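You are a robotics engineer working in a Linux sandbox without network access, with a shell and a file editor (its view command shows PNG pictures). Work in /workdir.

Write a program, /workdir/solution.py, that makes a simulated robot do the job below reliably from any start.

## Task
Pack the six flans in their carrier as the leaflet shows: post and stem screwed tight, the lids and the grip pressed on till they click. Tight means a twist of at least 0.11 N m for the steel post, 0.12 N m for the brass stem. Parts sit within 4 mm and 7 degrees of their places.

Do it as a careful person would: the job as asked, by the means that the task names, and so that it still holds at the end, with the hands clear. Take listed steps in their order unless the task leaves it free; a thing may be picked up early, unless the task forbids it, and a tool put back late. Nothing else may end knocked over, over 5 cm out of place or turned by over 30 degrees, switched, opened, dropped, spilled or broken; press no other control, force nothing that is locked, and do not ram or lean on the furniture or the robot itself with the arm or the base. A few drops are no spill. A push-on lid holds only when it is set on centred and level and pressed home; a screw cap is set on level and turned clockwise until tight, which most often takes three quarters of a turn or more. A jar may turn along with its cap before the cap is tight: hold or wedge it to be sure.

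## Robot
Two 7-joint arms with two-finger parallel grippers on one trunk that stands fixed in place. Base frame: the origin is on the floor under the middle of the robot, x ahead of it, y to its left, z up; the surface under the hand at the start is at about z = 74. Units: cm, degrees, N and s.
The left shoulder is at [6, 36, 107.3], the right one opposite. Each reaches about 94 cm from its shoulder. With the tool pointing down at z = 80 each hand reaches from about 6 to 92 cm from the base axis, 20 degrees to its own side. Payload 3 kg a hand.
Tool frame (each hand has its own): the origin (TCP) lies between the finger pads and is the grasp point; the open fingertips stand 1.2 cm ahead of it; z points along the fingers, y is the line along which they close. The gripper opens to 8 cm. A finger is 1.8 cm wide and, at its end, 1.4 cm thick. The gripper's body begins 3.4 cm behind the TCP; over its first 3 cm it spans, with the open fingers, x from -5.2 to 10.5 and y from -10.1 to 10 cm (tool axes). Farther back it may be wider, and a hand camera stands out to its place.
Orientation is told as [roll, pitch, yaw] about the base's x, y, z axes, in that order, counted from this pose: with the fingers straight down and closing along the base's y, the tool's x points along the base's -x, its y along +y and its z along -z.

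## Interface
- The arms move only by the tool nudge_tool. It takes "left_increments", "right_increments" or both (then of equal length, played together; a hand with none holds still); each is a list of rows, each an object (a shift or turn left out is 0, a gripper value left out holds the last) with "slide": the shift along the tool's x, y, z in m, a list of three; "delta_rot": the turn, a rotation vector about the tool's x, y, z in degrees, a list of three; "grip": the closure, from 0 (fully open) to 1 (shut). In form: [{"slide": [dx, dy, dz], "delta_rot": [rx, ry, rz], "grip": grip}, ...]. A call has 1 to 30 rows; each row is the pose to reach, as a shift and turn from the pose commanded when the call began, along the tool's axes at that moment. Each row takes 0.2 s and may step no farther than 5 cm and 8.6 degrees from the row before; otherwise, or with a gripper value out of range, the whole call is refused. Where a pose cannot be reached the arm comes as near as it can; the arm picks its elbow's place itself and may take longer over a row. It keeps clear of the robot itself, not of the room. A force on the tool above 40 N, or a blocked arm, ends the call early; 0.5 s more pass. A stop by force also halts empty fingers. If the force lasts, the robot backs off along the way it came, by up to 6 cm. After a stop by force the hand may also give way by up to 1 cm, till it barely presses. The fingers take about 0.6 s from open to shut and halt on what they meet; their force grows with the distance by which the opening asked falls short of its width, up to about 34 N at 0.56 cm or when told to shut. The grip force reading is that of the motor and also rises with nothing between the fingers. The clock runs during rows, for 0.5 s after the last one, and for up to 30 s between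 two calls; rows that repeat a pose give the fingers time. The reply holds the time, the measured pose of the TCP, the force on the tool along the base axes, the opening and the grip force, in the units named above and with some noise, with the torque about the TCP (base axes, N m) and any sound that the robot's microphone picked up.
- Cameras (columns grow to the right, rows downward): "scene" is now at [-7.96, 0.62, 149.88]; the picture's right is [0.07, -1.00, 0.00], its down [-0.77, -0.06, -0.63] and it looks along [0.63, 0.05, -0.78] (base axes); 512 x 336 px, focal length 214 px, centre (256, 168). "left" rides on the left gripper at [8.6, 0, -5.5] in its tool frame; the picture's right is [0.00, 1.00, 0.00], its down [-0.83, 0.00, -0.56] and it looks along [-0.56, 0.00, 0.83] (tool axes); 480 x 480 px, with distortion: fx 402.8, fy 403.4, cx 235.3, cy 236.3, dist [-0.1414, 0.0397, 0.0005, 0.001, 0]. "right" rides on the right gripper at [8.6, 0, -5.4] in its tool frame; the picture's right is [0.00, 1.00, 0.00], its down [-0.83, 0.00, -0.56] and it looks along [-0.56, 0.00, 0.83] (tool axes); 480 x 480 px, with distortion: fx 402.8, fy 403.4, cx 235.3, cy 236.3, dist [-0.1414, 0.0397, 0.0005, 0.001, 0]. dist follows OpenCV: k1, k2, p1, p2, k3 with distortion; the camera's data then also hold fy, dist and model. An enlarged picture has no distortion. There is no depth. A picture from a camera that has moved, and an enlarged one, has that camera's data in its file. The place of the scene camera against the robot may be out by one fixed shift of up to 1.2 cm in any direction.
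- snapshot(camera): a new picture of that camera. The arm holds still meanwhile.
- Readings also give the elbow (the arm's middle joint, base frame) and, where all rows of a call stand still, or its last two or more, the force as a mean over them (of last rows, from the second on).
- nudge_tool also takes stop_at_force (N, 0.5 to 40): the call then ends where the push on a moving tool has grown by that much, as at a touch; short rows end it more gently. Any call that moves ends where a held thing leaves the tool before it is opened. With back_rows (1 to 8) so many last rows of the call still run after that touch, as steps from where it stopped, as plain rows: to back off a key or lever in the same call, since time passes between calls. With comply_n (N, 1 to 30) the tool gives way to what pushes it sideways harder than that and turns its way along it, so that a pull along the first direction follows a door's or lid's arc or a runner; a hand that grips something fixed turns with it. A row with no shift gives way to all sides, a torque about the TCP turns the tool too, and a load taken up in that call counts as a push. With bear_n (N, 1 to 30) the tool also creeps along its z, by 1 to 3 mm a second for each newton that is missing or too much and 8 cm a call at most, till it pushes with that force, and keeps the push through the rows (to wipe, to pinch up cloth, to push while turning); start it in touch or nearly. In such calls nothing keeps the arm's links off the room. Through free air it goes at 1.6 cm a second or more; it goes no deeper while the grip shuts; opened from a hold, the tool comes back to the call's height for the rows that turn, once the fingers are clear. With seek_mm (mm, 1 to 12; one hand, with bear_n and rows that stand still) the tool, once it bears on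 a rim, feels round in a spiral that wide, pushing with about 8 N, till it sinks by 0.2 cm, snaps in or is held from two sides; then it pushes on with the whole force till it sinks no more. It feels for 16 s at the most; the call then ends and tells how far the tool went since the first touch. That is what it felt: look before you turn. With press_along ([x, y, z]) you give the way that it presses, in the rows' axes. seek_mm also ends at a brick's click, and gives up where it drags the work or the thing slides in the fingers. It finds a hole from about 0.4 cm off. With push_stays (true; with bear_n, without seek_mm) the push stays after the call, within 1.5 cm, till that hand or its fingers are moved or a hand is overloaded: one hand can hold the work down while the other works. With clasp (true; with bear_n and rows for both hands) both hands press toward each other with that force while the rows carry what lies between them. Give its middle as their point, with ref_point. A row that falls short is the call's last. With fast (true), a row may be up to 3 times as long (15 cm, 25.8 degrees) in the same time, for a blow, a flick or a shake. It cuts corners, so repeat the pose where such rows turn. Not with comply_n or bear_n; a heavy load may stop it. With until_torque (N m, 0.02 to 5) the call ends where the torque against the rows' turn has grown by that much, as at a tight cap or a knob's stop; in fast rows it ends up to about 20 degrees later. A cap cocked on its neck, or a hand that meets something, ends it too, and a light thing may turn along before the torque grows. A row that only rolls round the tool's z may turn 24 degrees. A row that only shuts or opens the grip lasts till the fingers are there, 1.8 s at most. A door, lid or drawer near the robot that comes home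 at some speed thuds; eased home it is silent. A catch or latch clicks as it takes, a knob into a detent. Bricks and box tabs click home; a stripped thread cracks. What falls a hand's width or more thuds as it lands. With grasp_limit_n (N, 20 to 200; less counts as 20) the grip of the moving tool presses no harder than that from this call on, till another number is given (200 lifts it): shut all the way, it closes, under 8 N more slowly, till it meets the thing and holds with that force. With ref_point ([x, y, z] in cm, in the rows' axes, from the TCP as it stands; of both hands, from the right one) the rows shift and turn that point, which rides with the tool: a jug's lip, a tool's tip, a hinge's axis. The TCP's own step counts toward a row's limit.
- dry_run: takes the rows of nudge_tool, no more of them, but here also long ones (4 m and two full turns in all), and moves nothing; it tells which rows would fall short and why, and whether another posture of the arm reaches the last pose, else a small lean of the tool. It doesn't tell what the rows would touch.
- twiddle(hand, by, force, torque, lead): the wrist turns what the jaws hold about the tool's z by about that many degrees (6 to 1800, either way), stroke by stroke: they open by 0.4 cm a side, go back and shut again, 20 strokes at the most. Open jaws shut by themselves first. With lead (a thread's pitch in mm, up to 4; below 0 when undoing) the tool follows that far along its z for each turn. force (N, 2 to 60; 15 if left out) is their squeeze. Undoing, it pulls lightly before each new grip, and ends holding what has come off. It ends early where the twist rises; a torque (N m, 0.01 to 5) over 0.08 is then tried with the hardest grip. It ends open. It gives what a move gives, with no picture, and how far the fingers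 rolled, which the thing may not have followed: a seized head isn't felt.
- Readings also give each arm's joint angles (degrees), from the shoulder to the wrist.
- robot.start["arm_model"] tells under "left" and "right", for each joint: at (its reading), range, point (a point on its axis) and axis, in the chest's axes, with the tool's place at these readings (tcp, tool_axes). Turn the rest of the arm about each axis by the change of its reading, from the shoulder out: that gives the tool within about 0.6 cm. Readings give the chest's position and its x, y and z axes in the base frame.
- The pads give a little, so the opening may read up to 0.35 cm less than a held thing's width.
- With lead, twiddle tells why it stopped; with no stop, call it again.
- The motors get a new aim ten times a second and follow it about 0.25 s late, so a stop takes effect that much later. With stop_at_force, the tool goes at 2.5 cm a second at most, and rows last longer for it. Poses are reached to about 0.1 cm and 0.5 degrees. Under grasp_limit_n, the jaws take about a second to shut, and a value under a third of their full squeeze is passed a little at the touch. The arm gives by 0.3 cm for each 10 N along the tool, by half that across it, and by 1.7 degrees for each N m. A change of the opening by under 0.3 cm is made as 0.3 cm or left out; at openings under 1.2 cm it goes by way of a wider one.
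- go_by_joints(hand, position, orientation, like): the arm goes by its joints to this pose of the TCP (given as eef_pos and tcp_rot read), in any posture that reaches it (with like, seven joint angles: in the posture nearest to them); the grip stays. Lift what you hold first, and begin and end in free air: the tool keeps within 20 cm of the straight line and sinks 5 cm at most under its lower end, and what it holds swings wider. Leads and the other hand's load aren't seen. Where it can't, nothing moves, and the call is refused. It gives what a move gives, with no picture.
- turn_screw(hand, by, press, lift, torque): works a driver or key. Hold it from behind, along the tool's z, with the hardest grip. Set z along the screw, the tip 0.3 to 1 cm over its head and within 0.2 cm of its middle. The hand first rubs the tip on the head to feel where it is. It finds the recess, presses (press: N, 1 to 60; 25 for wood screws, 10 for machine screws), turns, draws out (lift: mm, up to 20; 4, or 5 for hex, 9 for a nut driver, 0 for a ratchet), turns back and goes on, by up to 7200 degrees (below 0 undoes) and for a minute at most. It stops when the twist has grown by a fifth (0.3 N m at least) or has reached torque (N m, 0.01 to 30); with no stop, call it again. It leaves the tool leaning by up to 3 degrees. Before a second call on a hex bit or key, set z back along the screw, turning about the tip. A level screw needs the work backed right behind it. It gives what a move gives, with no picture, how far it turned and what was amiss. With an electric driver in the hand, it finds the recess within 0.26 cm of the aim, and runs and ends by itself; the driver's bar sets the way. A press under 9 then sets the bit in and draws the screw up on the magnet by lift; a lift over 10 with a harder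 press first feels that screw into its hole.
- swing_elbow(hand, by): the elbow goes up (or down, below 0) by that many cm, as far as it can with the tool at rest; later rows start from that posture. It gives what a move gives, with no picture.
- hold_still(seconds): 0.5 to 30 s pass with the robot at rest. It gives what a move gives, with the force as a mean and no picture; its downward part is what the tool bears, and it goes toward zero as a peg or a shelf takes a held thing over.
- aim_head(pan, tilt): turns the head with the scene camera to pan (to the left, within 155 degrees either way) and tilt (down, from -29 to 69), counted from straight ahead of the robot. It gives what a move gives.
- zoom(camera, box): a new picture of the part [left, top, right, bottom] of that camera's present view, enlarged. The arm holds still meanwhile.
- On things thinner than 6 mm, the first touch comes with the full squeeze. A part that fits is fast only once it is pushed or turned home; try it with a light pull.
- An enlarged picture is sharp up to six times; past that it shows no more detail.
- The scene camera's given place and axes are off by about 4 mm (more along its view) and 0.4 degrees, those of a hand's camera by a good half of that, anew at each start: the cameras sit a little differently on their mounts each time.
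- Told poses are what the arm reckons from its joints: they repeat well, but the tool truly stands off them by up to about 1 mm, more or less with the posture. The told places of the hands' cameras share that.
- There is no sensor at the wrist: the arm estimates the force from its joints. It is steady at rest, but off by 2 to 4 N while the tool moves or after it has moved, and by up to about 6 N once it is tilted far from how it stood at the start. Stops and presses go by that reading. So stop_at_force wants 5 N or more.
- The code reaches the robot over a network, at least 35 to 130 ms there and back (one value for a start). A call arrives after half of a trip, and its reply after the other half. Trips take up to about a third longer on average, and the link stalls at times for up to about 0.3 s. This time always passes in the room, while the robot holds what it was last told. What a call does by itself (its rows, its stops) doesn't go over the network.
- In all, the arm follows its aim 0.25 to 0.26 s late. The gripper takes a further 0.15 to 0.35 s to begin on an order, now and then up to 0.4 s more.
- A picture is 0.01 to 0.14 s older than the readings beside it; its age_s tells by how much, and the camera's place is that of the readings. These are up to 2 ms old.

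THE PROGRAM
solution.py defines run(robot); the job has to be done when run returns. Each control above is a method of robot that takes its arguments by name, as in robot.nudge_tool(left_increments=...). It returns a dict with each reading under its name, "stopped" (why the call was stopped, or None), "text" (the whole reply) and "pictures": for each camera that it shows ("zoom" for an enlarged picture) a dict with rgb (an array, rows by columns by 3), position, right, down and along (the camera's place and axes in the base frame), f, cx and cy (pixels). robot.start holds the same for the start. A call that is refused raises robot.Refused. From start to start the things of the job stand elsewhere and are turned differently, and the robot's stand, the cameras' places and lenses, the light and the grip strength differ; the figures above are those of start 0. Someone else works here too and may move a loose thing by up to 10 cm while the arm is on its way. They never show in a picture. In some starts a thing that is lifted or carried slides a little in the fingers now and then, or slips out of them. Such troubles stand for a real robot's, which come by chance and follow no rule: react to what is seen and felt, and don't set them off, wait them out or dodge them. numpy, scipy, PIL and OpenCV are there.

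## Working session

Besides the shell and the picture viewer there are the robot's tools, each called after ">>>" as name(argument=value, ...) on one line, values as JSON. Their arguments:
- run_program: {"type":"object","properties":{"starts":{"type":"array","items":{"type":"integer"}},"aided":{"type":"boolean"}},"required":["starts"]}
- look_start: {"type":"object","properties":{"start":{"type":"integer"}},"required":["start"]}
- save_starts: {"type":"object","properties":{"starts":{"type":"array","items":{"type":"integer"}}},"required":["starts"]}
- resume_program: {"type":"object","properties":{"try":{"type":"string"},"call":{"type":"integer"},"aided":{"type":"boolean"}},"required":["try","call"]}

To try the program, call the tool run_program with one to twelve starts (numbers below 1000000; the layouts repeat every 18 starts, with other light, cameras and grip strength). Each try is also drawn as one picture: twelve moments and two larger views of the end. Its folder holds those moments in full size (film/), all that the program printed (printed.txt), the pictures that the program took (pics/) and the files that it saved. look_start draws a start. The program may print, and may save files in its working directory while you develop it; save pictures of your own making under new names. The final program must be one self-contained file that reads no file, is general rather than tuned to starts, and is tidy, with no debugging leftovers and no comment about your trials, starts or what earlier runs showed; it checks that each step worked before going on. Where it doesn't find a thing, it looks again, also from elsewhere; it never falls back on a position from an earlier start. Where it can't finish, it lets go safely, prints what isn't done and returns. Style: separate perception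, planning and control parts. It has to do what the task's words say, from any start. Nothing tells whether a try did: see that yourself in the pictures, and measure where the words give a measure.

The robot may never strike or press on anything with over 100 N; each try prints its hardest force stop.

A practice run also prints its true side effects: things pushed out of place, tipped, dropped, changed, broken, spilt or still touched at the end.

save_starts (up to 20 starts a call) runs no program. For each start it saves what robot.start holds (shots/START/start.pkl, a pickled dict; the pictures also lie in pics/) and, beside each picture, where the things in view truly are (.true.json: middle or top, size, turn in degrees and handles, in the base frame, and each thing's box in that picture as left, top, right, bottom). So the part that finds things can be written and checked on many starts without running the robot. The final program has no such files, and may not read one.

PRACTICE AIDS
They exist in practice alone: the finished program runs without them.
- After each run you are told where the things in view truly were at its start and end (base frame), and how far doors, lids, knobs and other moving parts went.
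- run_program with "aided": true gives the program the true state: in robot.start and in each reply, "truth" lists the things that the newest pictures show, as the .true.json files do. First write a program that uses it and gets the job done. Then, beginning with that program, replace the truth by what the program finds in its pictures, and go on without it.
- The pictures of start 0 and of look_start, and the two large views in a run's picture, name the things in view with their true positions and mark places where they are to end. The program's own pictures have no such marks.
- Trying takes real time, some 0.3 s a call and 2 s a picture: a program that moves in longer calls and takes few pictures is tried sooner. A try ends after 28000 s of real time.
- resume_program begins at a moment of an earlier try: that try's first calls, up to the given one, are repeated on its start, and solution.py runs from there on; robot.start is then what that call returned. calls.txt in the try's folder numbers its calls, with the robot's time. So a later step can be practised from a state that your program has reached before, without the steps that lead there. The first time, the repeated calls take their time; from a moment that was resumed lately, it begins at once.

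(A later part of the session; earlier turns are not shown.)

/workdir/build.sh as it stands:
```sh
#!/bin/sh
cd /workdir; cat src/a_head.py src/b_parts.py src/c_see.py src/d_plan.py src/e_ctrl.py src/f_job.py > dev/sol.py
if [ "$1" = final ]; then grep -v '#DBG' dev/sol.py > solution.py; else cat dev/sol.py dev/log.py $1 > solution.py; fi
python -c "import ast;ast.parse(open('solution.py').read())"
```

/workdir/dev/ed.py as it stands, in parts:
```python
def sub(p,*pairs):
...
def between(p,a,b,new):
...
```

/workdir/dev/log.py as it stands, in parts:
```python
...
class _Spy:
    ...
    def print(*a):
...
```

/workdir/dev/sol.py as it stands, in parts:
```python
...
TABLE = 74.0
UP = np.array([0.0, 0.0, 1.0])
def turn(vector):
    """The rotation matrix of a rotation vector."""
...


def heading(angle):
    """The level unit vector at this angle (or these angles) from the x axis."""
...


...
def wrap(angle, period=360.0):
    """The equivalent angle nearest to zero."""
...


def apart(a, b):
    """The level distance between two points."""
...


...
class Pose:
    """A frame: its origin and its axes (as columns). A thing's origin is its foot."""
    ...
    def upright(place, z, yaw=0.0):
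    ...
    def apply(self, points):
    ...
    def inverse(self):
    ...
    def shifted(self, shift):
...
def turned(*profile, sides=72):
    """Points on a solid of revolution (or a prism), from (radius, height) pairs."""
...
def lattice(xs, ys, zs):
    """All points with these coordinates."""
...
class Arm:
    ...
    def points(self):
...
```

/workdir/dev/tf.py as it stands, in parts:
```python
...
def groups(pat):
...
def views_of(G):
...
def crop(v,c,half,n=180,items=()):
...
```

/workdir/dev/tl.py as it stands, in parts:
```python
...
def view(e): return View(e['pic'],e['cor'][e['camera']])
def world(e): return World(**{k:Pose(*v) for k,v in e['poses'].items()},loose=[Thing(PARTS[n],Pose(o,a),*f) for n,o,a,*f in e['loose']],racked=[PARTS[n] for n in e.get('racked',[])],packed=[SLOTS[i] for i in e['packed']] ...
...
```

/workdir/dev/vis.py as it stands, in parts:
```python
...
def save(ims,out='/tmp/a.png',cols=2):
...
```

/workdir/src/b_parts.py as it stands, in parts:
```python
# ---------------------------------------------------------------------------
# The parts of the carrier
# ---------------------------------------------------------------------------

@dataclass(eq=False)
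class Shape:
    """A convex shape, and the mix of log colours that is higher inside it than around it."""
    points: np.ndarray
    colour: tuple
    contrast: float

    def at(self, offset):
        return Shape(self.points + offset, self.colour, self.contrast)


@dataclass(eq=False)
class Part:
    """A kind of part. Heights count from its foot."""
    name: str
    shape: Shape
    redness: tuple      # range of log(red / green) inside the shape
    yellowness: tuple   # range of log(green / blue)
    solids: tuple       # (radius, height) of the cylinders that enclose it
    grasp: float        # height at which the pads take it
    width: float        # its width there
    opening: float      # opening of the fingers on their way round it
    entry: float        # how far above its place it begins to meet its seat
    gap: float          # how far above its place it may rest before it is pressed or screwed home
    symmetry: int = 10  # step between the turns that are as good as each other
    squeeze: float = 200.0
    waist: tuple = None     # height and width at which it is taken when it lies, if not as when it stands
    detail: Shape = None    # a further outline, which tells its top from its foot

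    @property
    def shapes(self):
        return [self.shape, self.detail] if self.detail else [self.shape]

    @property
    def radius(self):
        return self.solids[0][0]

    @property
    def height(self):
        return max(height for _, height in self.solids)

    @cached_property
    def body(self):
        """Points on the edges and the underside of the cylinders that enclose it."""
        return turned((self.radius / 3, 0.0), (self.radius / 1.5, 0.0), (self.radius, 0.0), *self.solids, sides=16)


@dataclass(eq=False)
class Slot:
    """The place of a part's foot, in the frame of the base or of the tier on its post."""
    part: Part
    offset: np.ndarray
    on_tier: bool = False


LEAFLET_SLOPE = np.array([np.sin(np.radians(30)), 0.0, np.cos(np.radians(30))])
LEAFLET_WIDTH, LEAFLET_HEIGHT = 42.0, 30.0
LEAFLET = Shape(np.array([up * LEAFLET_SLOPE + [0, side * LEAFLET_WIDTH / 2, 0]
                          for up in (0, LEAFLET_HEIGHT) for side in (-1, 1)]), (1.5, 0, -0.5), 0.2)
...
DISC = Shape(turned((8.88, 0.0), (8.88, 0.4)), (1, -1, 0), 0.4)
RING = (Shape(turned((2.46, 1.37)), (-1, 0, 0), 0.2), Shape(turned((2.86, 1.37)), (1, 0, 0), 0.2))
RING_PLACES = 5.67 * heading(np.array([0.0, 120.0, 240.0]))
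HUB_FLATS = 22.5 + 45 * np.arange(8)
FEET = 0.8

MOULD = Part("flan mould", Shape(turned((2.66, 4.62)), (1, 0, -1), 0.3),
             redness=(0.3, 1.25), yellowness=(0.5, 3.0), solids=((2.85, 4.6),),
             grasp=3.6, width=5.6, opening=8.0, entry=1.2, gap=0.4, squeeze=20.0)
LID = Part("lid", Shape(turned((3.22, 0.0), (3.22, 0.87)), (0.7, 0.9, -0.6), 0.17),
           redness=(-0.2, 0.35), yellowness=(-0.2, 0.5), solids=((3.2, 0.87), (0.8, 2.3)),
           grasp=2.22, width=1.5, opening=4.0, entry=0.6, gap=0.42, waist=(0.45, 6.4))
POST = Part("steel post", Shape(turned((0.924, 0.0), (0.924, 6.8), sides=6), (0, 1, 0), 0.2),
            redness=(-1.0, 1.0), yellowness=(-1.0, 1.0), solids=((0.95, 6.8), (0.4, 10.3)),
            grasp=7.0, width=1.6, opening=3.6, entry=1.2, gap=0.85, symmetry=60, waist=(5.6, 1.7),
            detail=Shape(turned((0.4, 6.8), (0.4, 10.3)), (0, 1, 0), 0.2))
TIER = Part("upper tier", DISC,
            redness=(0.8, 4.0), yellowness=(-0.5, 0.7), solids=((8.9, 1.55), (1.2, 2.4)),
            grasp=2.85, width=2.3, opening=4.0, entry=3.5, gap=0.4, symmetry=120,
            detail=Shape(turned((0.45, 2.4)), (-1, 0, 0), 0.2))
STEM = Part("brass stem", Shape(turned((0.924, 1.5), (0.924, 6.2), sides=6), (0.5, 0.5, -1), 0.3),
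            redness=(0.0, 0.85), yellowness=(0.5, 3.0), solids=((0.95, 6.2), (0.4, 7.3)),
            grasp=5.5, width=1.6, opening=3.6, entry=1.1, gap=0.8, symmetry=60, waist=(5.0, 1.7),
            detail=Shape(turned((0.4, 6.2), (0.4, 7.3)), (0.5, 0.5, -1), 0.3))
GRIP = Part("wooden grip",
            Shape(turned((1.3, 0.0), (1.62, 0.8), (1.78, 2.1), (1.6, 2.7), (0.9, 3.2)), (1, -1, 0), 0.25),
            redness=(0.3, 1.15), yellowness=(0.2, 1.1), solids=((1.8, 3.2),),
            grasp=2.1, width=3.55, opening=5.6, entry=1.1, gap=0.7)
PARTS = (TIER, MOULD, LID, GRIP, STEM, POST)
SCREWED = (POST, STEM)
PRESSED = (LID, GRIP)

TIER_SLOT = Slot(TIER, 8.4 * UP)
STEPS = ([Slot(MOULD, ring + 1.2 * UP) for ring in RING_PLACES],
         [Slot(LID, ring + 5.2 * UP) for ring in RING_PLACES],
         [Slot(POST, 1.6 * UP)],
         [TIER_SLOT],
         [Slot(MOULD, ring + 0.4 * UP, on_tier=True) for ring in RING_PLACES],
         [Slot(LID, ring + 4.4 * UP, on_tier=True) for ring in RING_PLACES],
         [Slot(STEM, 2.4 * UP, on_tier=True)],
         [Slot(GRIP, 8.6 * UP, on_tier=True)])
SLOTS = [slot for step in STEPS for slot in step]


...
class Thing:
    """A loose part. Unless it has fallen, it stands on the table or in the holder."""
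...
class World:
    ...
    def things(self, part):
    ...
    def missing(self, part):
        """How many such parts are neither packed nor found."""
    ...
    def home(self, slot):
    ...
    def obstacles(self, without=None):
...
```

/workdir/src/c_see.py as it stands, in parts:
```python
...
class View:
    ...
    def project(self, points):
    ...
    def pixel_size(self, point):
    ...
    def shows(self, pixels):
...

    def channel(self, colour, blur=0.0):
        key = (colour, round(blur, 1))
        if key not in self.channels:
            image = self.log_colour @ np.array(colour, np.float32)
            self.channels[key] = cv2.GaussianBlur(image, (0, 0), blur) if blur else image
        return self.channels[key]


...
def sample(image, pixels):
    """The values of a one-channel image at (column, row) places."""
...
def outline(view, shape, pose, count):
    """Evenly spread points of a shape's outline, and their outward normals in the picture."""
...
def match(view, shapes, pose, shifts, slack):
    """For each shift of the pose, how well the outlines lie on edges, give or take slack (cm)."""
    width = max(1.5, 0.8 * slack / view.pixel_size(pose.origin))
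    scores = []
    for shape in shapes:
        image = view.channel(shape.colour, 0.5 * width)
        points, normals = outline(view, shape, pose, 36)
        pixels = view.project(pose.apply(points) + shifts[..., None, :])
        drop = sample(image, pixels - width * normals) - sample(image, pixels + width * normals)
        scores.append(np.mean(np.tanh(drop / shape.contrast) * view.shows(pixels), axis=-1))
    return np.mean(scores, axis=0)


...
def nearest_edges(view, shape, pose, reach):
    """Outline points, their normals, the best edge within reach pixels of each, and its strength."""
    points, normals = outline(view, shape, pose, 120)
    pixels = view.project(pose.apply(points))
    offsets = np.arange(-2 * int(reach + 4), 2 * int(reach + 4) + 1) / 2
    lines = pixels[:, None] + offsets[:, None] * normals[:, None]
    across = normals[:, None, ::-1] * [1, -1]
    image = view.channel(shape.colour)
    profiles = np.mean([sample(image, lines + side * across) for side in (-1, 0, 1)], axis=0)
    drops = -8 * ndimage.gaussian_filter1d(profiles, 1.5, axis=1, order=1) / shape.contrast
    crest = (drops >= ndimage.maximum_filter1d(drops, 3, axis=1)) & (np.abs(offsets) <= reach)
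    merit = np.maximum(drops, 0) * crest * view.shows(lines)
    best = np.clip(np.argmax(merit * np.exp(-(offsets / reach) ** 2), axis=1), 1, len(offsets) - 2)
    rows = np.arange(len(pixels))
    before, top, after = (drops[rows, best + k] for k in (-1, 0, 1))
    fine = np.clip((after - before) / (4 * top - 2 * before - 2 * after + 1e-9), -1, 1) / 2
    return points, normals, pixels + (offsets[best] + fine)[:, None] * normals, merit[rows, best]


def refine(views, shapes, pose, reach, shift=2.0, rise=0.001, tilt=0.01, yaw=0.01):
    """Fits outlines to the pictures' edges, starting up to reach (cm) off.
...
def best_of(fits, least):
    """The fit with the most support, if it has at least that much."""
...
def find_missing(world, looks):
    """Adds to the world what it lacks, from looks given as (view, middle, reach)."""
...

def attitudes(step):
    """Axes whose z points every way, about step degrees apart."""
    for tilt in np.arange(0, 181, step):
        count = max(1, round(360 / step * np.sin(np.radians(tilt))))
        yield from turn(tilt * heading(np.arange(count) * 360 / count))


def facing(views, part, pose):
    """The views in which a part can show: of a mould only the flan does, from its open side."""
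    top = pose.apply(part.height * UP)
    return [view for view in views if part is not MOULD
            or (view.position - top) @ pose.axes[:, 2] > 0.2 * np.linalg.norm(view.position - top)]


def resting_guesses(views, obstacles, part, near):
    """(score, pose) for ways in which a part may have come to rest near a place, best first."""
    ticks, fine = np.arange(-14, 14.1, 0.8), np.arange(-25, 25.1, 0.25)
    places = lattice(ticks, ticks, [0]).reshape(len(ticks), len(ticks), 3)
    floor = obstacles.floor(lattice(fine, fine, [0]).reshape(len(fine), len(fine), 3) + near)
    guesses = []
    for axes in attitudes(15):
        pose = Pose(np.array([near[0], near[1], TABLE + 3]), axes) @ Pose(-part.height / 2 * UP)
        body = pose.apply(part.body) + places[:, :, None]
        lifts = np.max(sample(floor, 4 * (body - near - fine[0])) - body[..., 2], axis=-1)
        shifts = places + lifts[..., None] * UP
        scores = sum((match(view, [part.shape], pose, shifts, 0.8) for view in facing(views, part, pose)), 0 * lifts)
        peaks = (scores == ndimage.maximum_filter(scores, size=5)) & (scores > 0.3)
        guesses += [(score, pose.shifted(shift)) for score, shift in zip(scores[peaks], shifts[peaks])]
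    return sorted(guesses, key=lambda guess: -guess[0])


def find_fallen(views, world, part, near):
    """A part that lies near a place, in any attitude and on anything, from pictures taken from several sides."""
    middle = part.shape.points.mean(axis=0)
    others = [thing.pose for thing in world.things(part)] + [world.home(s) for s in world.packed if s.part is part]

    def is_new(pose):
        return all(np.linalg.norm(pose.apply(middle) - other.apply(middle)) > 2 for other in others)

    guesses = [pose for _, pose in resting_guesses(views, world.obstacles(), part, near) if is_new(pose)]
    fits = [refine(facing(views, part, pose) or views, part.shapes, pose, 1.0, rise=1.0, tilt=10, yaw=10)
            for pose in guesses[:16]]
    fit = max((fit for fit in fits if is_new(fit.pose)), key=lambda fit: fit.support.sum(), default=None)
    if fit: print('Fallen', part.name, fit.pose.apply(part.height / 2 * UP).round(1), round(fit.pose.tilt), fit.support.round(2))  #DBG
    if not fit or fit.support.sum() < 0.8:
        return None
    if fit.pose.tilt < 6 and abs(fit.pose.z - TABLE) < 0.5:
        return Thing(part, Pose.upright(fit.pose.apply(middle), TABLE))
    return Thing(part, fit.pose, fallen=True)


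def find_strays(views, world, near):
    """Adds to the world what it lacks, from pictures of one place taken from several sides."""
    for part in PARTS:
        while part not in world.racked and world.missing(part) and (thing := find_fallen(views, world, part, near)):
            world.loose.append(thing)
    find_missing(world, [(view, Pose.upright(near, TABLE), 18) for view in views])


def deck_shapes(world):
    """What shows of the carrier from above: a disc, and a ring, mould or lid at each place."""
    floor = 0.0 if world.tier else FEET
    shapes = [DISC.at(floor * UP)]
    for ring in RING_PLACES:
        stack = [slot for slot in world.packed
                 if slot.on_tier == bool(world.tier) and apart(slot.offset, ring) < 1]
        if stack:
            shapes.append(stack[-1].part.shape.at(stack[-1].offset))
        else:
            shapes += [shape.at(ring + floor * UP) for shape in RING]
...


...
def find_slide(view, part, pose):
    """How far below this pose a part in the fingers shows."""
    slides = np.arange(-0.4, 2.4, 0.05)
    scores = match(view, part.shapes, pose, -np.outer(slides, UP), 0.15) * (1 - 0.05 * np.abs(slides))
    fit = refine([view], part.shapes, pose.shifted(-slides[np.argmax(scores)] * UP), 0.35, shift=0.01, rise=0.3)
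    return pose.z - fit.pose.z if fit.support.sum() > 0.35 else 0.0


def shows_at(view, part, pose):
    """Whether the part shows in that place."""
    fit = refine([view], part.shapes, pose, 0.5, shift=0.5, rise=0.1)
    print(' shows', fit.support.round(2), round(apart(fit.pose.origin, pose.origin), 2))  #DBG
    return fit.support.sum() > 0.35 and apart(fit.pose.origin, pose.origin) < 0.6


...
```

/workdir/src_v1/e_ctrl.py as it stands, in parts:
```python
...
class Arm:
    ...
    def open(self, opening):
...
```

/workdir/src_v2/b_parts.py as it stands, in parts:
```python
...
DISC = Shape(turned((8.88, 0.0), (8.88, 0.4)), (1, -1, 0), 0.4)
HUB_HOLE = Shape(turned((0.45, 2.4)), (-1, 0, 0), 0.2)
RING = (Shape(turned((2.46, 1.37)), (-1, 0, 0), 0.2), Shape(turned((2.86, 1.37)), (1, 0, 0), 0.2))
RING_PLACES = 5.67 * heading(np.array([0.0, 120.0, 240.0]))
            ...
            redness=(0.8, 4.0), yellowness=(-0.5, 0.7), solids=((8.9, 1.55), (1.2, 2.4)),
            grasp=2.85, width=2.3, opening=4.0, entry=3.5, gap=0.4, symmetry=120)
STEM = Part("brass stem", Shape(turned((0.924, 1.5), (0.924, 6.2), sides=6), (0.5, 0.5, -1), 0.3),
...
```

```bash
cd /workdir && python - <<'EOF'
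exec(open('dev/ed.py').read())
between('src/b_parts.py','@dataclass(eq=False)\nclass Shape','@dataclass(eq=False)\nclass Part','''@dataclass(eq=False)
class Shape:
    """A convex shape, and the mix of log colours that is higher inside it than around it.

    With a band, the mix inside lies about that much over the table's, and may be higher still around it.
    """
    points: np.ndarray
    colour: tuple
    contrast: float
    band: float = 0.0

    def at(self, offset):
        return replace(self, points=self.points + offset)


''')
sub('src/b_parts.py',
('''    detail: Shape = None    # a further outline, which tells its top from its foot

    @property
    def shapes(self):
        return [self.shape, self.detail] if self.detail else [self.shape]
''',''),
(''', waist=(5.6, 1.7),
            detail=Shape(turned((0.4, 6.8), (0.4, 10.3)), (0, 1, 0), 0.2))''',''', waist=(5.6, 1.7))'''),
(''', symmetry=120,
            detail=Shape(turned((0.45, 2.4)), (-1, 0, 0), 0.2))''',''', symmetry=120)'''),
(''', waist=(5.0, 1.7),
            detail=Shape(turned((0.4, 6.2), (0.4, 7.3)), (0.5, 0.5, -1), 0.3))''',''', waist=(5.0, 1.7))'''),
('''RING = (''','''HUB_HOLE = Shape(turned((0.45, 2.4)), (-1, 0, 0), 0.2)
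RING = ('''),
('''FEET = 0.8
''','''FEET = 0.8
STEEL = dict(colour=(1, 0, -1), contrast=0.1, band=0.4)
BRASS = dict(colour=(0.5, 0.5, -1), contrast=0.3)
'''),
('''Shape(turned((0.924, 0.0), (0.924, 6.8), sides=6), (0, 1, 0), 0.2)''','''Shape(turned((0.88, 0.0), (0.88, 6.8)), **STEEL)'''),
('''sides=6), (0.5, 0.5, -1), 0.3)''','''sides=6), **BRASS)'''),
('''PRESSED = (LID, GRIP)
''','''PRESSED = (LID, GRIP)

# For parts that have fallen: an outline that shows from all sides, and a mark that tells top from foot.
ALL_ROUND = {
    MOULD: (Shape(turned((2.2, 0.0), (2.82, 4.6)), **STEEL), MOULD.shape),
    LID: (LID.shape, Shape(turned((0.75, 2.3)), (0, 1, 0), 0.07)),
    POST: (POST.shape, Shape(turned((0.4, 6.8), (0.4, 10.3)), **STEEL)),
    TIER: (DISC, HUB_HOLE),
    STEM: (Shape(turned((0.88, 0.0), (0.88, 6.2)), (0, 1, -1), 0.3),
           Shape(turned((0.4, 6.2), (0.4, 7.3)), (0, 1, -1), 0.3)),
    GRIP: (GRIP.shape, Shape(turned((0.42, 0.0)), (-1, 0, 0), 0.2)),
}
'''))
sub('src/c_see.py',
('''    def channel(self, colour, blur=0.0):
        key = (colour, round(blur, 1))
        if key not in self.channels:
            image = self.log_colour @ np.array(colour, np.float32)
''','''    def channel(self, colour, band=0.0, blur=0.0):
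        key = (colour, band, round(blur, 1))
        if key not in self.channels:
            image = self.log_colour @ np.array(colour, np.float32)
            if band:
                image = np.maximum(band - np.abs(image - np.percentile(image, 30) - band), 0)
                image = ndimage.grey_opening(image, size=4)
'''),
('''view.channel(shape.colour, 0.5 * width)''','''view.channel(shape.colour, shape.band, 0.5 * width)'''),
('''    image = view.channel(shape.colour)
''','''    image = view.channel(shape.colour, shape.band)
'''),
('''    slides = np.arange(-0.4, 2.4, 0.05)
    scores = match(view, part.shapes,''','''    shapes, slides = [DISC, HUB_HOLE] if part is TIER else [part.shape], np.arange(-0.4, 2.4, 0.05)
    scores = match(view, shapes,'''),
('''refine([view], part.shapes, pose.shifted''','''refine([view], shapes, pose.shifted'''),
('''refine([view], part.shapes, pose, 0.5''','''refine([view], [part.shape], pose, 0.5'''),
('''    return fit.support.sum() > 0.35 and apart''','''    return fit.support[0] > 0.35 * fit.in_view[0] and apart'''))
between('src/c_see.py','def facing(','def find_strays','''def resting_guesses(views, obstacles, part, near):
    """Poses in which a part may have come to rest near a place, likeliest first."""
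    ticks, fine = np.arange(-16, 16.1, 0.8), np.arange(-26, 26.1, 0.25)
    places = lattice(ticks, ticks, [0]).reshape(len(ticks), len(ticks), 3)
    floor = obstacles.floor(lattice(fine, fine, [0]).reshape(len(fine), len(fine), 3) + near)
    guesses = []
    for axes in attitudes(15):
        pose = Pose(np.array([near[0], near[1], TABLE + 3]), axes) @ Pose(-part.height / 2 * UP)
        body = pose.apply(part.body) + places[:, :, None]
        lifts = np.max(sample(floor, 4 * (body - near - fine[0])) - body[..., 2], axis=-1)
        shifts = places + lifts[..., None] * UP
        scores = np.mean([match(view, ALL_ROUND[part][:1], pose, shifts, 0.8) for view in views], axis=0)
        peaks = (scores == ndimage.maximum_filter(scores, size=5)) & (scores > 0.15)
        guesses += [(score, pose.shifted(shift)) for score, shift in zip(scores[peaks], shifts[peaks])]
    return [pose for _, pose in sorted(guesses, key=lambda guess: -guess[0])]


def find_fallen(views, world, part, near):
    """A part that lies near a place, in any attitude and on anything, from pictures taken from several sides."""
    shapes = ALL_ROUND[part]
    middle = shapes[0].points.mean(axis=0)
    others = [thing.pose for thing in world.things(part)] + [world.home(s) for s in world.packed if s.part is part]

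    def count_near(pose, poses):
        return sum(np.linalg.norm(pose.apply(middle) - other.apply(middle)) < 2 for other in poses)

    guesses = []
    for pose in resting_guesses(views, world.obstacles(), part, near)[:400]:
        if len(guesses) < 12 and count_near(pose, guesses) < 4 and not count_near(pose, others):
            guesses.append(pose)
    fits = [refine(views, shapes[:1], pose, 1.0, rise=1.0, tilt=10, yaw=10) for pose in guesses]
    fit = best_of([fit for fit in fits if not count_near(fit.pose, others)], 0.0)
    if not fit:
        return None
    either_way = (fit.pose, fit.pose @ Pose(2 * middle, turn([180, 0, 0])))
    ww = [refine(views, shapes, pose, 0.4, rise=1.0, tilt=10, yaw=10) for pose in either_way]
    fit = best_of(ww, 0.0)
    print('Fallen', part.name, fit.pose.apply(part.height / 2 * UP).round(1), round(fit.pose.tilt), [(w.support[::2].mean().round(2).item(), w.support[1::2].mean().round(2).item()) for w in sorted(ww, key=lambda w: -w.support.sum())], fit.in_view[::2].mean().round(2))  #DBG
    if fit.pose.tilt < 6 and abs(fit.pose.z - TABLE) < 0.5:
        return Thing(part, Pose.upright(fit.pose.apply(middle), TABLE))
    return Thing(part, fit.pose, fallen=True)


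''')
EOF
./build.sh; cat > dev/t10.py <<'EOF'
exec(open('dev/tf.py').read())
seen={}
def out(*a): print('   ',*a[2:],end=' ')
sol.print=out
for run,G in groups(sys.argv[1]):
    e=G[-1]; w0=world(e); V=None
    T={}
    for g in G:
        for t in g['truth']: T[(t['name'],tuple(np.round(np.array(t['centre'])/2)))]=t
    for p in PARTS.values():
        if len(sys.argv)>2 and p.name.split()[-1] not in sys.argv[2:]: continue
        if not w0.missing(p) or p in w0.racked: continue
        w=world(e)
        w.loose=[t for t in w.loose if not t.fallen or any(np.linalg.norm(t.pose.apply(t.part.height/2*UP)-q['centre'])<1.5 and q['name'].split()[-1]==t.part.name.split()[-1] for q in T.values())]
        known=[t.pose.apply(p.height/2*UP) for t in w.things(p)]+[w.home(s).apply(p.height/2*UP) for s in w.packed if s.part is p]
        C=[t for t in T.values() if t['name'].split()[-1]==p.name.split()[-1] and all(np.linalg.norm(k-t['centre'])>1.5 for k in known) and np.abs(np.subtract(t['centre'],e['place']))[:2].max()<17]
        V=V or views_of(G); print(run[-2:],e['n'],p.name.split()[-1],end=''); t0=time.time()
        f=find_fallen(V,w,p,e['place'])
        c=f and f.pose.apply(p.height/2*UP); t=f and min(C,key=lambda t:np.linalg.norm(c-t['centre']),default=None)
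        print('OK' if t and np.linalg.norm(c-t['centre'])<0.5 and abs(f.pose.tilt-t['tilt'])<8 else f"BAD {[(t['centre'],t['tilt']) for t in C]}", round(time.time()-t0))
EOF
python dev/t10.py '015*2[13]' > /tmp/o1 & python dev/t10.py '015*2[68]' > /tmp/o2; wait; cat /tmp/o1 /tmp/o2
```

```text
21 124 post    [ 55.8 -11.   76.3] 91 [(0.65, 0.54), (0.66, 0.03)] 1.0 OK 7
21 147 stem    [ 66.6 -23.7  74.9] 92 [(0.96, 0.66), (0.96, 0.16)] 1.0 OK 6
21 169 grip    [44.9  1.5 76. ] 98 [(0.48, 0.71), (0.8, 0.26)] 1.0 BAD [([44.7, 1.7, 75.8], 70)] 6
21 189 mould    [43.7  3.  76.7] 82 [(0.54, 0.49), (0.32, 0.29)] 1.0 OK 7
21 213 lid    [45.1 -4.7 76.1] 16 [(0.9, 0.95), (0.92, 0.06)] 1.0 OK 7
21 234 mould    [43.8  3.  76.7] 83 [(0.41, 0.12), (0.26, 0.28)] 0.7 BAD [] 7
21 257 lid    [52.4  0.7 79.7] 19 [(0.56, 0.2), (0.55, 0.03)] 1.0 BAD [([46.2, 0.2, 77.3], 134)] 7
21 280 mould    [53.2  9.2 76.4] 175 [(0.48, 0.3), (0.3, 0.4)] 1.0 OK 7
21 301 lid    [57.7  5.2 75.9] 12 [(0.85, 0.89), (0.87, 0.21)] 1.0 OK 7
21 323 tier    [ 42.9 -15.2  78.6] 23 [(0.91, 1.0), (0.9, 0.23)] 1.0 OK 7
23 110 post    [63.6  5.  76.4] 91 [(0.66, 0.67), (0.72, 0.02)] 1.0 OK 8
23 138 grip    [ 69.5 -13.7  76. ] 108 [(0.64, 0.54), (1.0, 0.15)] 1.0 BAD [([69.7, -13.6, 75.8], 70)] 7
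23 179 lid    [60.  19.2 75.3] 179 [(0.99, 0.12), (0.99, 0.08)] 1.0 BAD [] 7
23 215 mould    [ 56.3 -12.3  77.5] 171 [(0.41, 0.29), (0.4, 0.11)] 0.93 BAD [([53.7, -14.6, 76.3], 0)] 7
23 215 lid    [67.4 11.8 80.3] 15 [(0.49, 0.63), (0.51, 0.34)] 1.0 BAD [([56.7, -12.0, 77.3], 64)] 7
23 237 mould    [60.2 18.7 76.2] 133 [(0.59, 0.38), (0.47, 0.38)] 0.89 BAD [([60.1, -6.4, 76.5], 82)] 7
23 259 lid    [57.1  7.7 76.7] 29 [(0.92, 0.91), (0.95, 0.07)] 1.0 OK 7
23 282 tier    [54.6 -1.9 78.2] 20 [(0.83, 1.0), (0.83, 0.04)] 1.0 OK 8
26 126 post    [61.7 13.7 75.1] 92 [(0.7, 0.79), (0.7, 0.04)] 1.0 OK 7
26 170 grip    [71.7  4.4 79.2] 163 [(0.35, 0.22), (0.35, 0.15)] 1.0 BAD [([66.9, 19.0, 75.8], 90)] 6
26 192 mould    [67.5  1.6 80. ] 132 [(0.45, 0.16), (0.25, 0.11)] 1.0 BAD [([79.6, 17.8, 76.5], 82)] 7
26 289 mould    [60.7  3.4 75.8] 150 [(0.32, 0.33), (0.26, 0.01)] 1.0 BAD [([79.6, 17.8, 76.5], 82)] 7
26 289 lid    [60.5  3.6 75.9] 15 [(0.86, 0.79), (0.86, 0.22)] 1.0 OK 7
28 56 post    [58.2 -3.5 75. ] 91 [(0.9, 0.75), (0.89, 0.02)] 1.0 OK 7
28 78 stem    [40.1  0.6 76.1] 72 [(0.77, 0.71), (0.82, 0.15)] 1.0 OK 7
28 101 grip    [24.4  9.4 75.9] 73 [(1.0, 0.03), (0.5, 0.51)] 1.0 OK 7
28 121 mould    [51.8 23.8 76.6] 83 [(0.48, 0.36), (0.31, 0.18)] 1.0 OK 7
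28 142 lid    [34.8 22.6 75.2] 1 [(0.81, 0.61), (0.94, 0.13)] 1.0 OK 7
28 165 mould    [56.3 -0.8 78.1] 102 [(0.19, 0.25), (0.19, 0.0)] 1.0 BAD [] 7
28 186 lid    [26.5 -7.4 75. ] 170 [(0.69, 0.25), (0.71, 0.1)] 0.89 BAD [([26.3, -7.5, 75.1], 180)] 7
28 224 mould    [51.7 23.9 76.6] 82 [(0.51, 0.42), (0.27, 0.06)] 1.0 OK 7
28 224 lid    [37.7 17.1 76.3] 5 [(0.93, 0.72), (0.94, 0.15)] 1.0 BAD [] 7
28 247 tier    [42.  18.6 77.6] 16 [(0.6, 1.0), (0.71, 0.14)] 1.0 OK 7
```

```bash
cd /workdir && cat > dev/t9.py <<'EOF'
exec(open('dev/tf.py').read())
ims=[]
for run,G in groups('015*'):
    key=(run[-2:],G[-1]['n'])
    c={('21',189):[43.8,3,76.5],('23',237):[60.1,-6.4,76.5],('26',192):[79.6,17.8,76.5],('28',121):[51.7,24,76.5],('26',170):[66.9,19,75.8],('21',257):[46.2,0.2,77.3]}.get(key)
    if not c: continue
    p={170:GRIP,257:LID}.get(key[1],MOULD)
    c=np.array(c); V=views_of(G); sh=ALL_ROUND[p][0]
    P=[Pose(c,a)@Pose(-p.height/2*UP) for a in attitudes(15)]
    S=[np.mean([match(v,[sh],q,np.zeros(3),0.8) for v in V]) for q in P]
    f=refine(V,[sh],P[np.argmax(S)],1.0,rise=1,tilt=10,yaw=10); print(key,max(S),f.support,f.pose.tilt,f.pose.apply(p.height/2*UP),[match(v,[sh],f.pose,np.zeros(3),0.4).round(2) for v in V])
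    for v in V: ims.append(crop(v,c,4.5,items=[(sh,f.pose)]))
    for v in V:
        ch=v.channel(sh.colour,sh.band); v.picture=dict(v.picture,rgb=np.dstack([np.clip((ch-np.median(ch))*400+60,0,255).astype(np.uint8)]*3)); ims.append(crop(v,c,4.5))
vis.save(ims,cols=8)
EOF
python dev/t9.py
```

```text
('21', 189) 0.71777654 [0.47 0.64 0.55 0.53] 81.83825938832032 [43.73  2.98 76.69] [np.float32(0.53), np.float32(0.64), np.float32(0.69), np.float32(0.61)]
('21', 257) 0.18455574 [0.36 0.46 0.17 0.17] 132.26154703798179 [45.82  0.62 76.62] [np.float32(0.23), np.float32(0.54), np.float32(0.25), np.float32(-0.04)]
('23', 237) 0.5795188 [0.22 0.16 0.38 0.17] 144.46165185040394 [60.13 -6.81 77.15] [np.float32(0.47), np.float32(0.2), np.float32(0.76), np.float32(0.35)]
('26', 170) 0.31532723 [0.54 0.62 0.65 0.39] 90.48227610428019 [66.88 19.09 75.94] [np.float32(0.3), np.float32(0.52), np.float32(0.37), np.float32(0.0)]
('26', 192) 0.44490206 [0.3  0.34 0.29 0.07] 12.290819131383845 [79.96 17.86 75.93] [np.float32(0.44), np.float32(0.43), np.float32(0.33), np.float32(0.2)]
('28', 121) 0.49931228 [0.35 0.2  0.23 0.14] 80.42202023470269 [51.63 24.22 75.96] [np.float32(0.41), np.float32(0.23), np.float32(0.45), np.float32(0.24)]
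```

View /tmp/a.png

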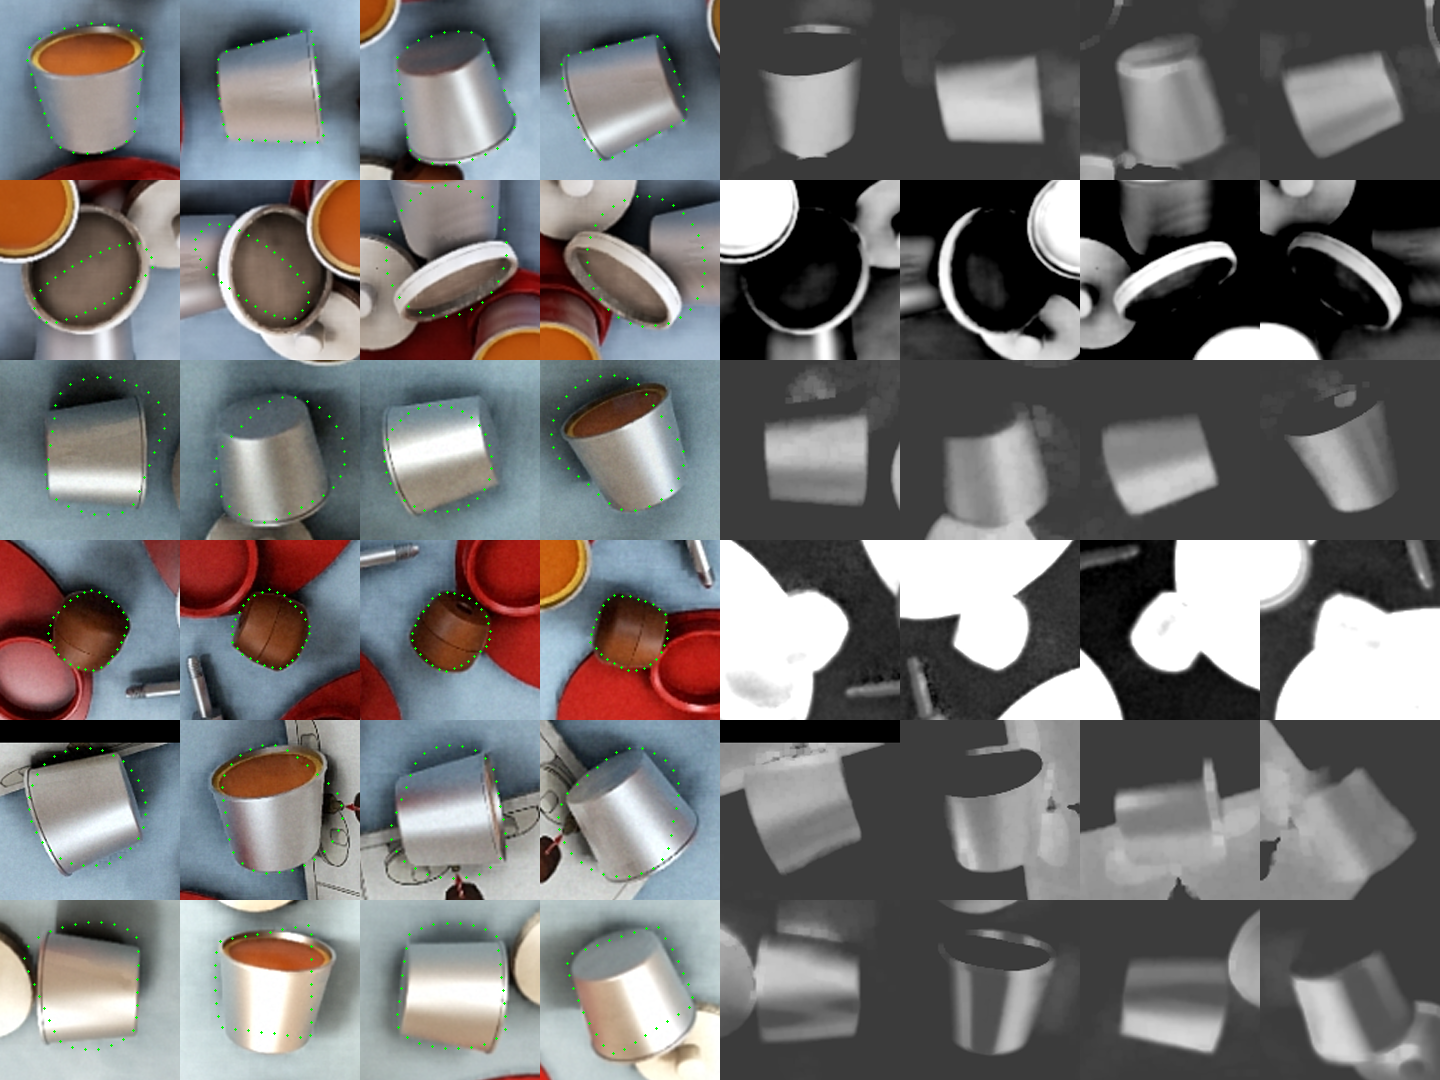

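```bash
cd /workdir && python - <<'EOF'
exec(open('dev/ed.py').read())
between('src/b_parts.py','@dataclass(eq=False)\nclass Shape','@dataclass(eq=False)\nclass Part','''@dataclass(eq=False)
class Shape:
    """A convex shape, and the mix of log colours that is higher inside it than around it."""
    points: np.ndarray
    colour: tuple = None
    contrast: float = None

    def at(self, offset):
        return replace(self, points=self.points + offset)


''')
between('src/b_parts.py','# For parts that have fallen','TIER_SLOT =','''# For parts that have fallen: the outline of the bulk, and marks that tell the top from the foot.
ALL_ROUND = {
    MOULD: [Shape(turned((2.2, 0.0), (2.78, 4.6))), MOULD.shape],
    LID: [LID.shape, Shape(turned((0.75, 2.3)))],
    POST: [POST.shape, Shape(turned((0.4, 6.8), (0.4, 10.3)))],
    TIER: [DISC, HUB_HOLE],
    STEM: [Shape(turned((0.84, 0.0), (0.84, 6.2))), Shape(turned((0.4, 6.2), (0.4, 7.3)))],
    GRIP: [GRIP.shape],
}

''')
sub('src/b_parts.py',
('''STEEL = dict(colour=(1, 0, -1), contrast=0.1, band=0.4)
BRASS = dict(colour=(0.5, 0.5, -1), contrast=0.3)
''',''),
('''Shape(turned((0.88, 0.0), (0.88, 6.8)), **STEEL)''','''Shape(turned((0.84, 0.0), (0.84, 6.8)))'''),
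('''sides=6), **BRASS)''','''sides=6), (0.5, 0.5, -1), 0.3)'''))
sub('src/c_see.py',
('''    def channel(self, colour, band=0.0, blur=0.0):
        key = (colour, band, round(blur, 1))
        if key not in self.channels:
            image = self.log_colour @ np.array(colour, np.float32)
            if band:
                image = np.maximum(band - np.abs(image - np.percentile(image, 30) - band), 0)
                image = ndimage.grey_opening(image, size=4)
''','''    @cached_property
    def edge_distances(self):
        """For each of twelve directions, how far each pixel is from an edge of any colour that faces that way."""
        dx, dy = (cv2.Sobel(self.log_colour, -1, *order) for order in ((1, 0), (0, 1)))
        doubled = np.sum((dx + 1j * dy) ** 2, axis=-1)
        gradient = 1000 * np.sqrt(doubled)
        grain = max(2.2 * np.median(np.abs(gradient)), 100)
        edges = cv2.Canny(gradient.real.astype(np.int16), gradient.imag.astype(np.int16),
                          grain, 2 * grain, L2gradient=True) > 0
        facing = [np.abs(wrap(np.angle(gradient, deg=True) - way, 180)) < 15 for way in range(0, 180, 15)]
        return np.array([ndimage.distance_transform_edt(~(edges & fits)) for fits in facing], np.float32)

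    def channel(self, colour, blur=0.0):
        key = (colour, round(blur, 1))
        if key not in self.channels:
            image = self.log_colour @ np.array(colour, np.float32)
'''),
('''view.channel(shape.colour, shape.band, 0.5 * width)''','''view.channel(shape.colour, 0.5 * width)'''),
('''    image = view.channel(shape.colour, shape.band)
''','''    image = view.channel(shape.colour)
'''))
between('src/c_see.py','def attitudes(','def deck_shapes','')
open('src/c_see.py','a').write('''# ---------------------------------------------------------------------------
# Perception: things that may have fallen, in pictures from several sides
# ---------------------------------------------------------------------------

def edge_gaps(view, points, normals, order):
    """How many pixels each outline point is from an edge that runs its way."""
    pixels = view.project(points)
    ways = np.round(np.degrees(np.arctan2(normals[:, 1], normals[:, 0])) / 15) % 12
    places = np.broadcast_arrays(ways, pixels[..., 1], pixels[..., 0])
    gaps = ndimage.map_coordinates(view.edge_distances, places, order=order, mode="nearest")
    return np.where(view.shows(pixels), gaps, 99.0)


def attitudes(step):
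    """Axes whose z points every way, about step degrees apart."""
    for tilt in np.arange(0, 181, step):
        count = max(1, round(360 / step * np.sin(np.radians(tilt))))
        yield from turn(tilt * heading(np.arange(count) * 360 / count))


def resting_guesses(views, obstacles, part, near):
    """Poses in which a part may have come to rest near a place, likeliest first."""
    ticks, fine = np.arange(-17, 17.1, 0.7), np.arange(-27, 27.1, 0.25)
    places = lattice(ticks, ticks, [0]).reshape(len(ticks), len(ticks), 1, 3)
    floor = obstacles.floor(lattice(fine, fine, [0]).reshape(len(fine), len(fine), 3) + near)
    guesses = []
    for axes in attitudes(15):
        pose = Pose(np.array([near[0], near[1], TABLE + 3]), axes) @ Pose(-part.height / 2 * UP)
        body = pose.apply(part.body * [0.9, 0.9, 1]) + places
        lifts = np.max(sample(floor, 4 * (body - near - fine[0])) - body[..., 2], axis=-1)
        shifts = places + lifts[..., None, None] * UP
        scores = 0
        for view in views:
            points, normals = outline(view, ALL_ROUND[part][0], pose, 20)
            gaps = edge_gaps(view, pose.apply(points) + shifts, normals, 0) * view.pixel_size(pose.origin)
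            scores += np.mean(1 / (1 + (gaps / (0.4 + 0.06 * part.radius)) ** 4), axis=-1) / len(views)
        peaks = (scores == ndimage.maximum_filter(scores, size=5)) & (scores > 0.3)
        guesses += [(score, pose.shifted(shift[0])) for score, shift in zip(scores[peaks], shifts[peaks])]
    return [pose for _, pose in sorted(guesses, key=lambda guess: -guess[0])]


def snap_to_edges(views, shapes, pose):
    """Fits outlines to edges of any colour. Returns the pose, and the share of each outline that lies on them."""
    middle = Pose(shapes[0].points.mean(axis=0))
    for tolerance in (6.0, 3.0, 1.5):
        outlines = [(view, *outline(view, shape, pose, 48)) for shape in shapes for view in views]

        def placed(values, start=pose):
            return start @ middle @ Pose(values[:3], turn([*(10 * values[3:]), 0])) @ middle.inverse()

        def gaps(values):
            trial = placed(values)
            return np.concatenate([edge_gaps(view, trial.apply(rim), normals, 1) for view, rim, normals in outlines])

        solved = least_squares(gaps, np.zeros(5), loss="arctan", f_scale=tolerance, max_nfev=12)
        pose = placed(solved.x)
    return pose, np.mean(solved.fun.reshape(len(shapes), -1) < 1.5, axis=1)


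def find_fallen(views, world, part, near):
    """A part that lies or stands near a place, in any attitude and on anything."""
    shapes = ALL_ROUND[part]
    middle = shapes[0].points.mean(axis=0)
    others = [thing.pose for thing in world.things(part)] + [world.home(s) for s in world.packed if s.part is part]

    def count_near(pose, poses):
        return sum(np.linalg.norm(pose.apply(middle) - other.apply(middle)) < 1.5 for other in poses)

    guesses = []
    for pose in resting_guesses(views, world.obstacles(), part, near)[:1000]:
        if len(guesses) < 30 and count_near(pose, guesses) < 6 and not count_near(pose, others):
            guesses.append(pose)
    fits = [snap_to_edges(views, shapes[:1], pose) for pose in guesses]
    fits = [(pose, support) for pose, support in fits if not count_near(pose, others) and support[0] > 0.0]
    if not fits:
        return None
    pose = max(fits, key=lambda fit: fit[1][0])[0]
    rank = int(np.argmax([fit[1][0] for fit in fits])); rival = max([f[1][0] for f in fits if not count_near(f[0], [pose])], default=0)  #DBG
    fits = [snap_to_edges(views, shapes, way) for way in (pose, pose @ Pose(2 * middle, turn([180, 0, 0])))]
    pose = max(fits, key=lambda fit: fit[1].sum())[0]
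    print('Fallen', part.name, pose.apply(part.height / 2 * UP).round(1), round(pose.tilt), *sorted([f[1] for f in fits], key=lambda s: -s.sum()), rank, round(rival, 2))  #DBG
    if pose.tilt < 6 and abs(pose.z - TABLE) < 0.5:
        return Thing(part, Pose.upright(pose.apply(middle), TABLE))
    return Thing(part, pose, fallen=True)


def find_strays(views, world, near):
    """Adds to the world what it lacks, as far as the pictures show it."""
    for part in PARTS:
        while part not in world.racked and world.missing(part) and (thing := find_fallen(views, world, part, near)):
            world.loose.append(thing)
    find_missing(world, [(view, Pose.upright(near, TABLE), 18) for view in views])


''')
EOF
./build.sh; export OMP_NUM_THREADS=1 OPENBLAS_NUM_THREADS=1; python dev/t10.py '015*2[13]' > /tmp/o1 & python dev/t10.py '015*2[68]' > /tmp/o2; wait; cat /tmp/o1 /tmp/o2
```

```text
21 124 post    [ 56.2 -11.2  76.9] 80 [0.54 0.4 ] [0.34 0.2 ] 2 0.55 BAD [([55.9, -11.1, 76.0], 90)] 8
21 147 stem    [ 66.7 -23.7  74.9] 92 [0.89 0.48] [0.68 0.45] 0 0.48 OK 8
21 169 grip    [44.7  1.7 75.9] 74 [0.94] [0.68] 4 0.39 OK 8
21 189 mould    [43.8  3.  76.6] 82 [0.84 0.62] [0.42 0.48] 1 0.38 OK 8
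21 213 lid    [45.1 -4.7 76.1] 17 [0.89 0.79] [0.91 0.08] 0 0.53 OK 9
21 234 mould    [52.6 -1.2 79.8] 138 [0.46 0.5 ] [0.27 0.27] 23 0.32 BAD [] 8
21 257 lid    [47.   0.1 77.8] 56 [0.58 0.52] [0.74 0.3 ] 0 0.64 BAD [([46.2, 0.2, 77.3], 134)] 8
21 280 mould    [53.3  9.2 76.4] 179 [0.89 0.46] [0.54 0.41] 5 0.66 OK 8
21 301 lid    [57.7  5.2 75.9] 13 [0.89 0.8 ] [0.61 0.15] 3 0.72 OK 9
21 323 tier    [ 42.9 -15.2  78.5] 23 [0.92 0.92] [0.89 0.31] 0 0.33 OK 9
23 110 post    [63.6  5.  76.3] 92 [0.71 0.59] [0.58 0.18] 6 0.49 OK 8
23 138 grip    [ 69.6 -13.7  76. ] 71 [0.99] [0.71] 0 0.53 OK 9
23 179 lid    [60.1 19.4 76.9] 12 [0.85 0.09] [0.89 0.  ] 2 0.4 BAD [] 9
23 215 mould    [67.   1.3 81.8] 174 [0.49 0.9 ] [0.33 0.22] 16 0.46 BAD [([53.7, -14.6, 76.3], 0)] 8
23 215 lid    [ 56.6 -11.9  77.6] 64 [0.96 0.68] [0.97 0.06] 7 0.63 OK 8
23 237 mould    [59.9 -6.6 76.7] 79 [0.74 0.61] [0.43 0.58] 2 0.47 OK 8
23 259 lid    [60.  19.  74.9] 169 [0.87 0.03] [0.74 0.11] 0 0.93 BAD [([57.1, 7.7, 76.6], 30)] 8
23 282 tier    [54.6 -1.9 78.2] 20 [0.88 0.93] [0.82 0.12] 8 0.28 OK 8
26 126 post    [61.6 13.7 75.2] 93 [0.75 0.6 ] [0.58 0.43] 0 0.47 OK 8
26 170 grip    [67. 19. 76.] 93 [0.85] [0.68] 2 0.39 OK 9
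26 192 mould    [79.6 17.8 76.6] 83 [0.83 0.66] [0.43 0.45] 2 0.56 OK 9
26 289 mould    [67.7 11.  82. ] 169 [0.55 0.88] [0.35 0.22] 29 0.5 BAD [([79.6, 17.8, 76.5], 82)] 8
26 289 lid    [60.5  3.6 75.9] 15 [0.85 0.47] [0.85 0.06] 11 0.45 OK 8
28 56 post    [58.2 -3.4 75.1] 91 [0.77 0.62] [0.76 0.1 ] 3 0.59 OK 8
28 78 stem    [40.2  0.6 76.1] 70 [0.82 0.58] [0.64 0.39] 6 0.44 OK 7
28 101 grip    [24.3  9.4 75.8] 74 [0.97] [0.71] 3 0.56 OK 8
28 121 mould    [51.7 23.9 76.6] 82 [0.89 0.56] [0.37 0.64] 0 0.59 OK 8
28 142 lid    [34.8 22.6 75.1] 1 [0.82 0.58] [0.76 0.11] 5 0.78 OK 9
28 165 mould    [47.2  4.4 78.3] 162 [0.52 0.8 ] [0.44 0.34] 7 0.52 BAD [] 9
28 186 lid    [26.2 -7.7 76.9] 9 [0.76 0.2 ] [0.79 0.07] 17 0.73 BAD [([26.3, -7.5, 75.1], 180)] 9
28 224 mould    [51.6 23.7 76.5] 86 [0.73 0.52] [0.39 0.6 ] 1 0.59 OK 9
28 224 lid    [37.8 17.1 76.3] 6 [0.94 0.59] [0.58 0.16] 1 0.67 BAD [] 8
28 247 tier    [42.  18.6 77.7] 17 [0.93 1.  ] [0.92 0.21] 3 0.66 OK 9
```

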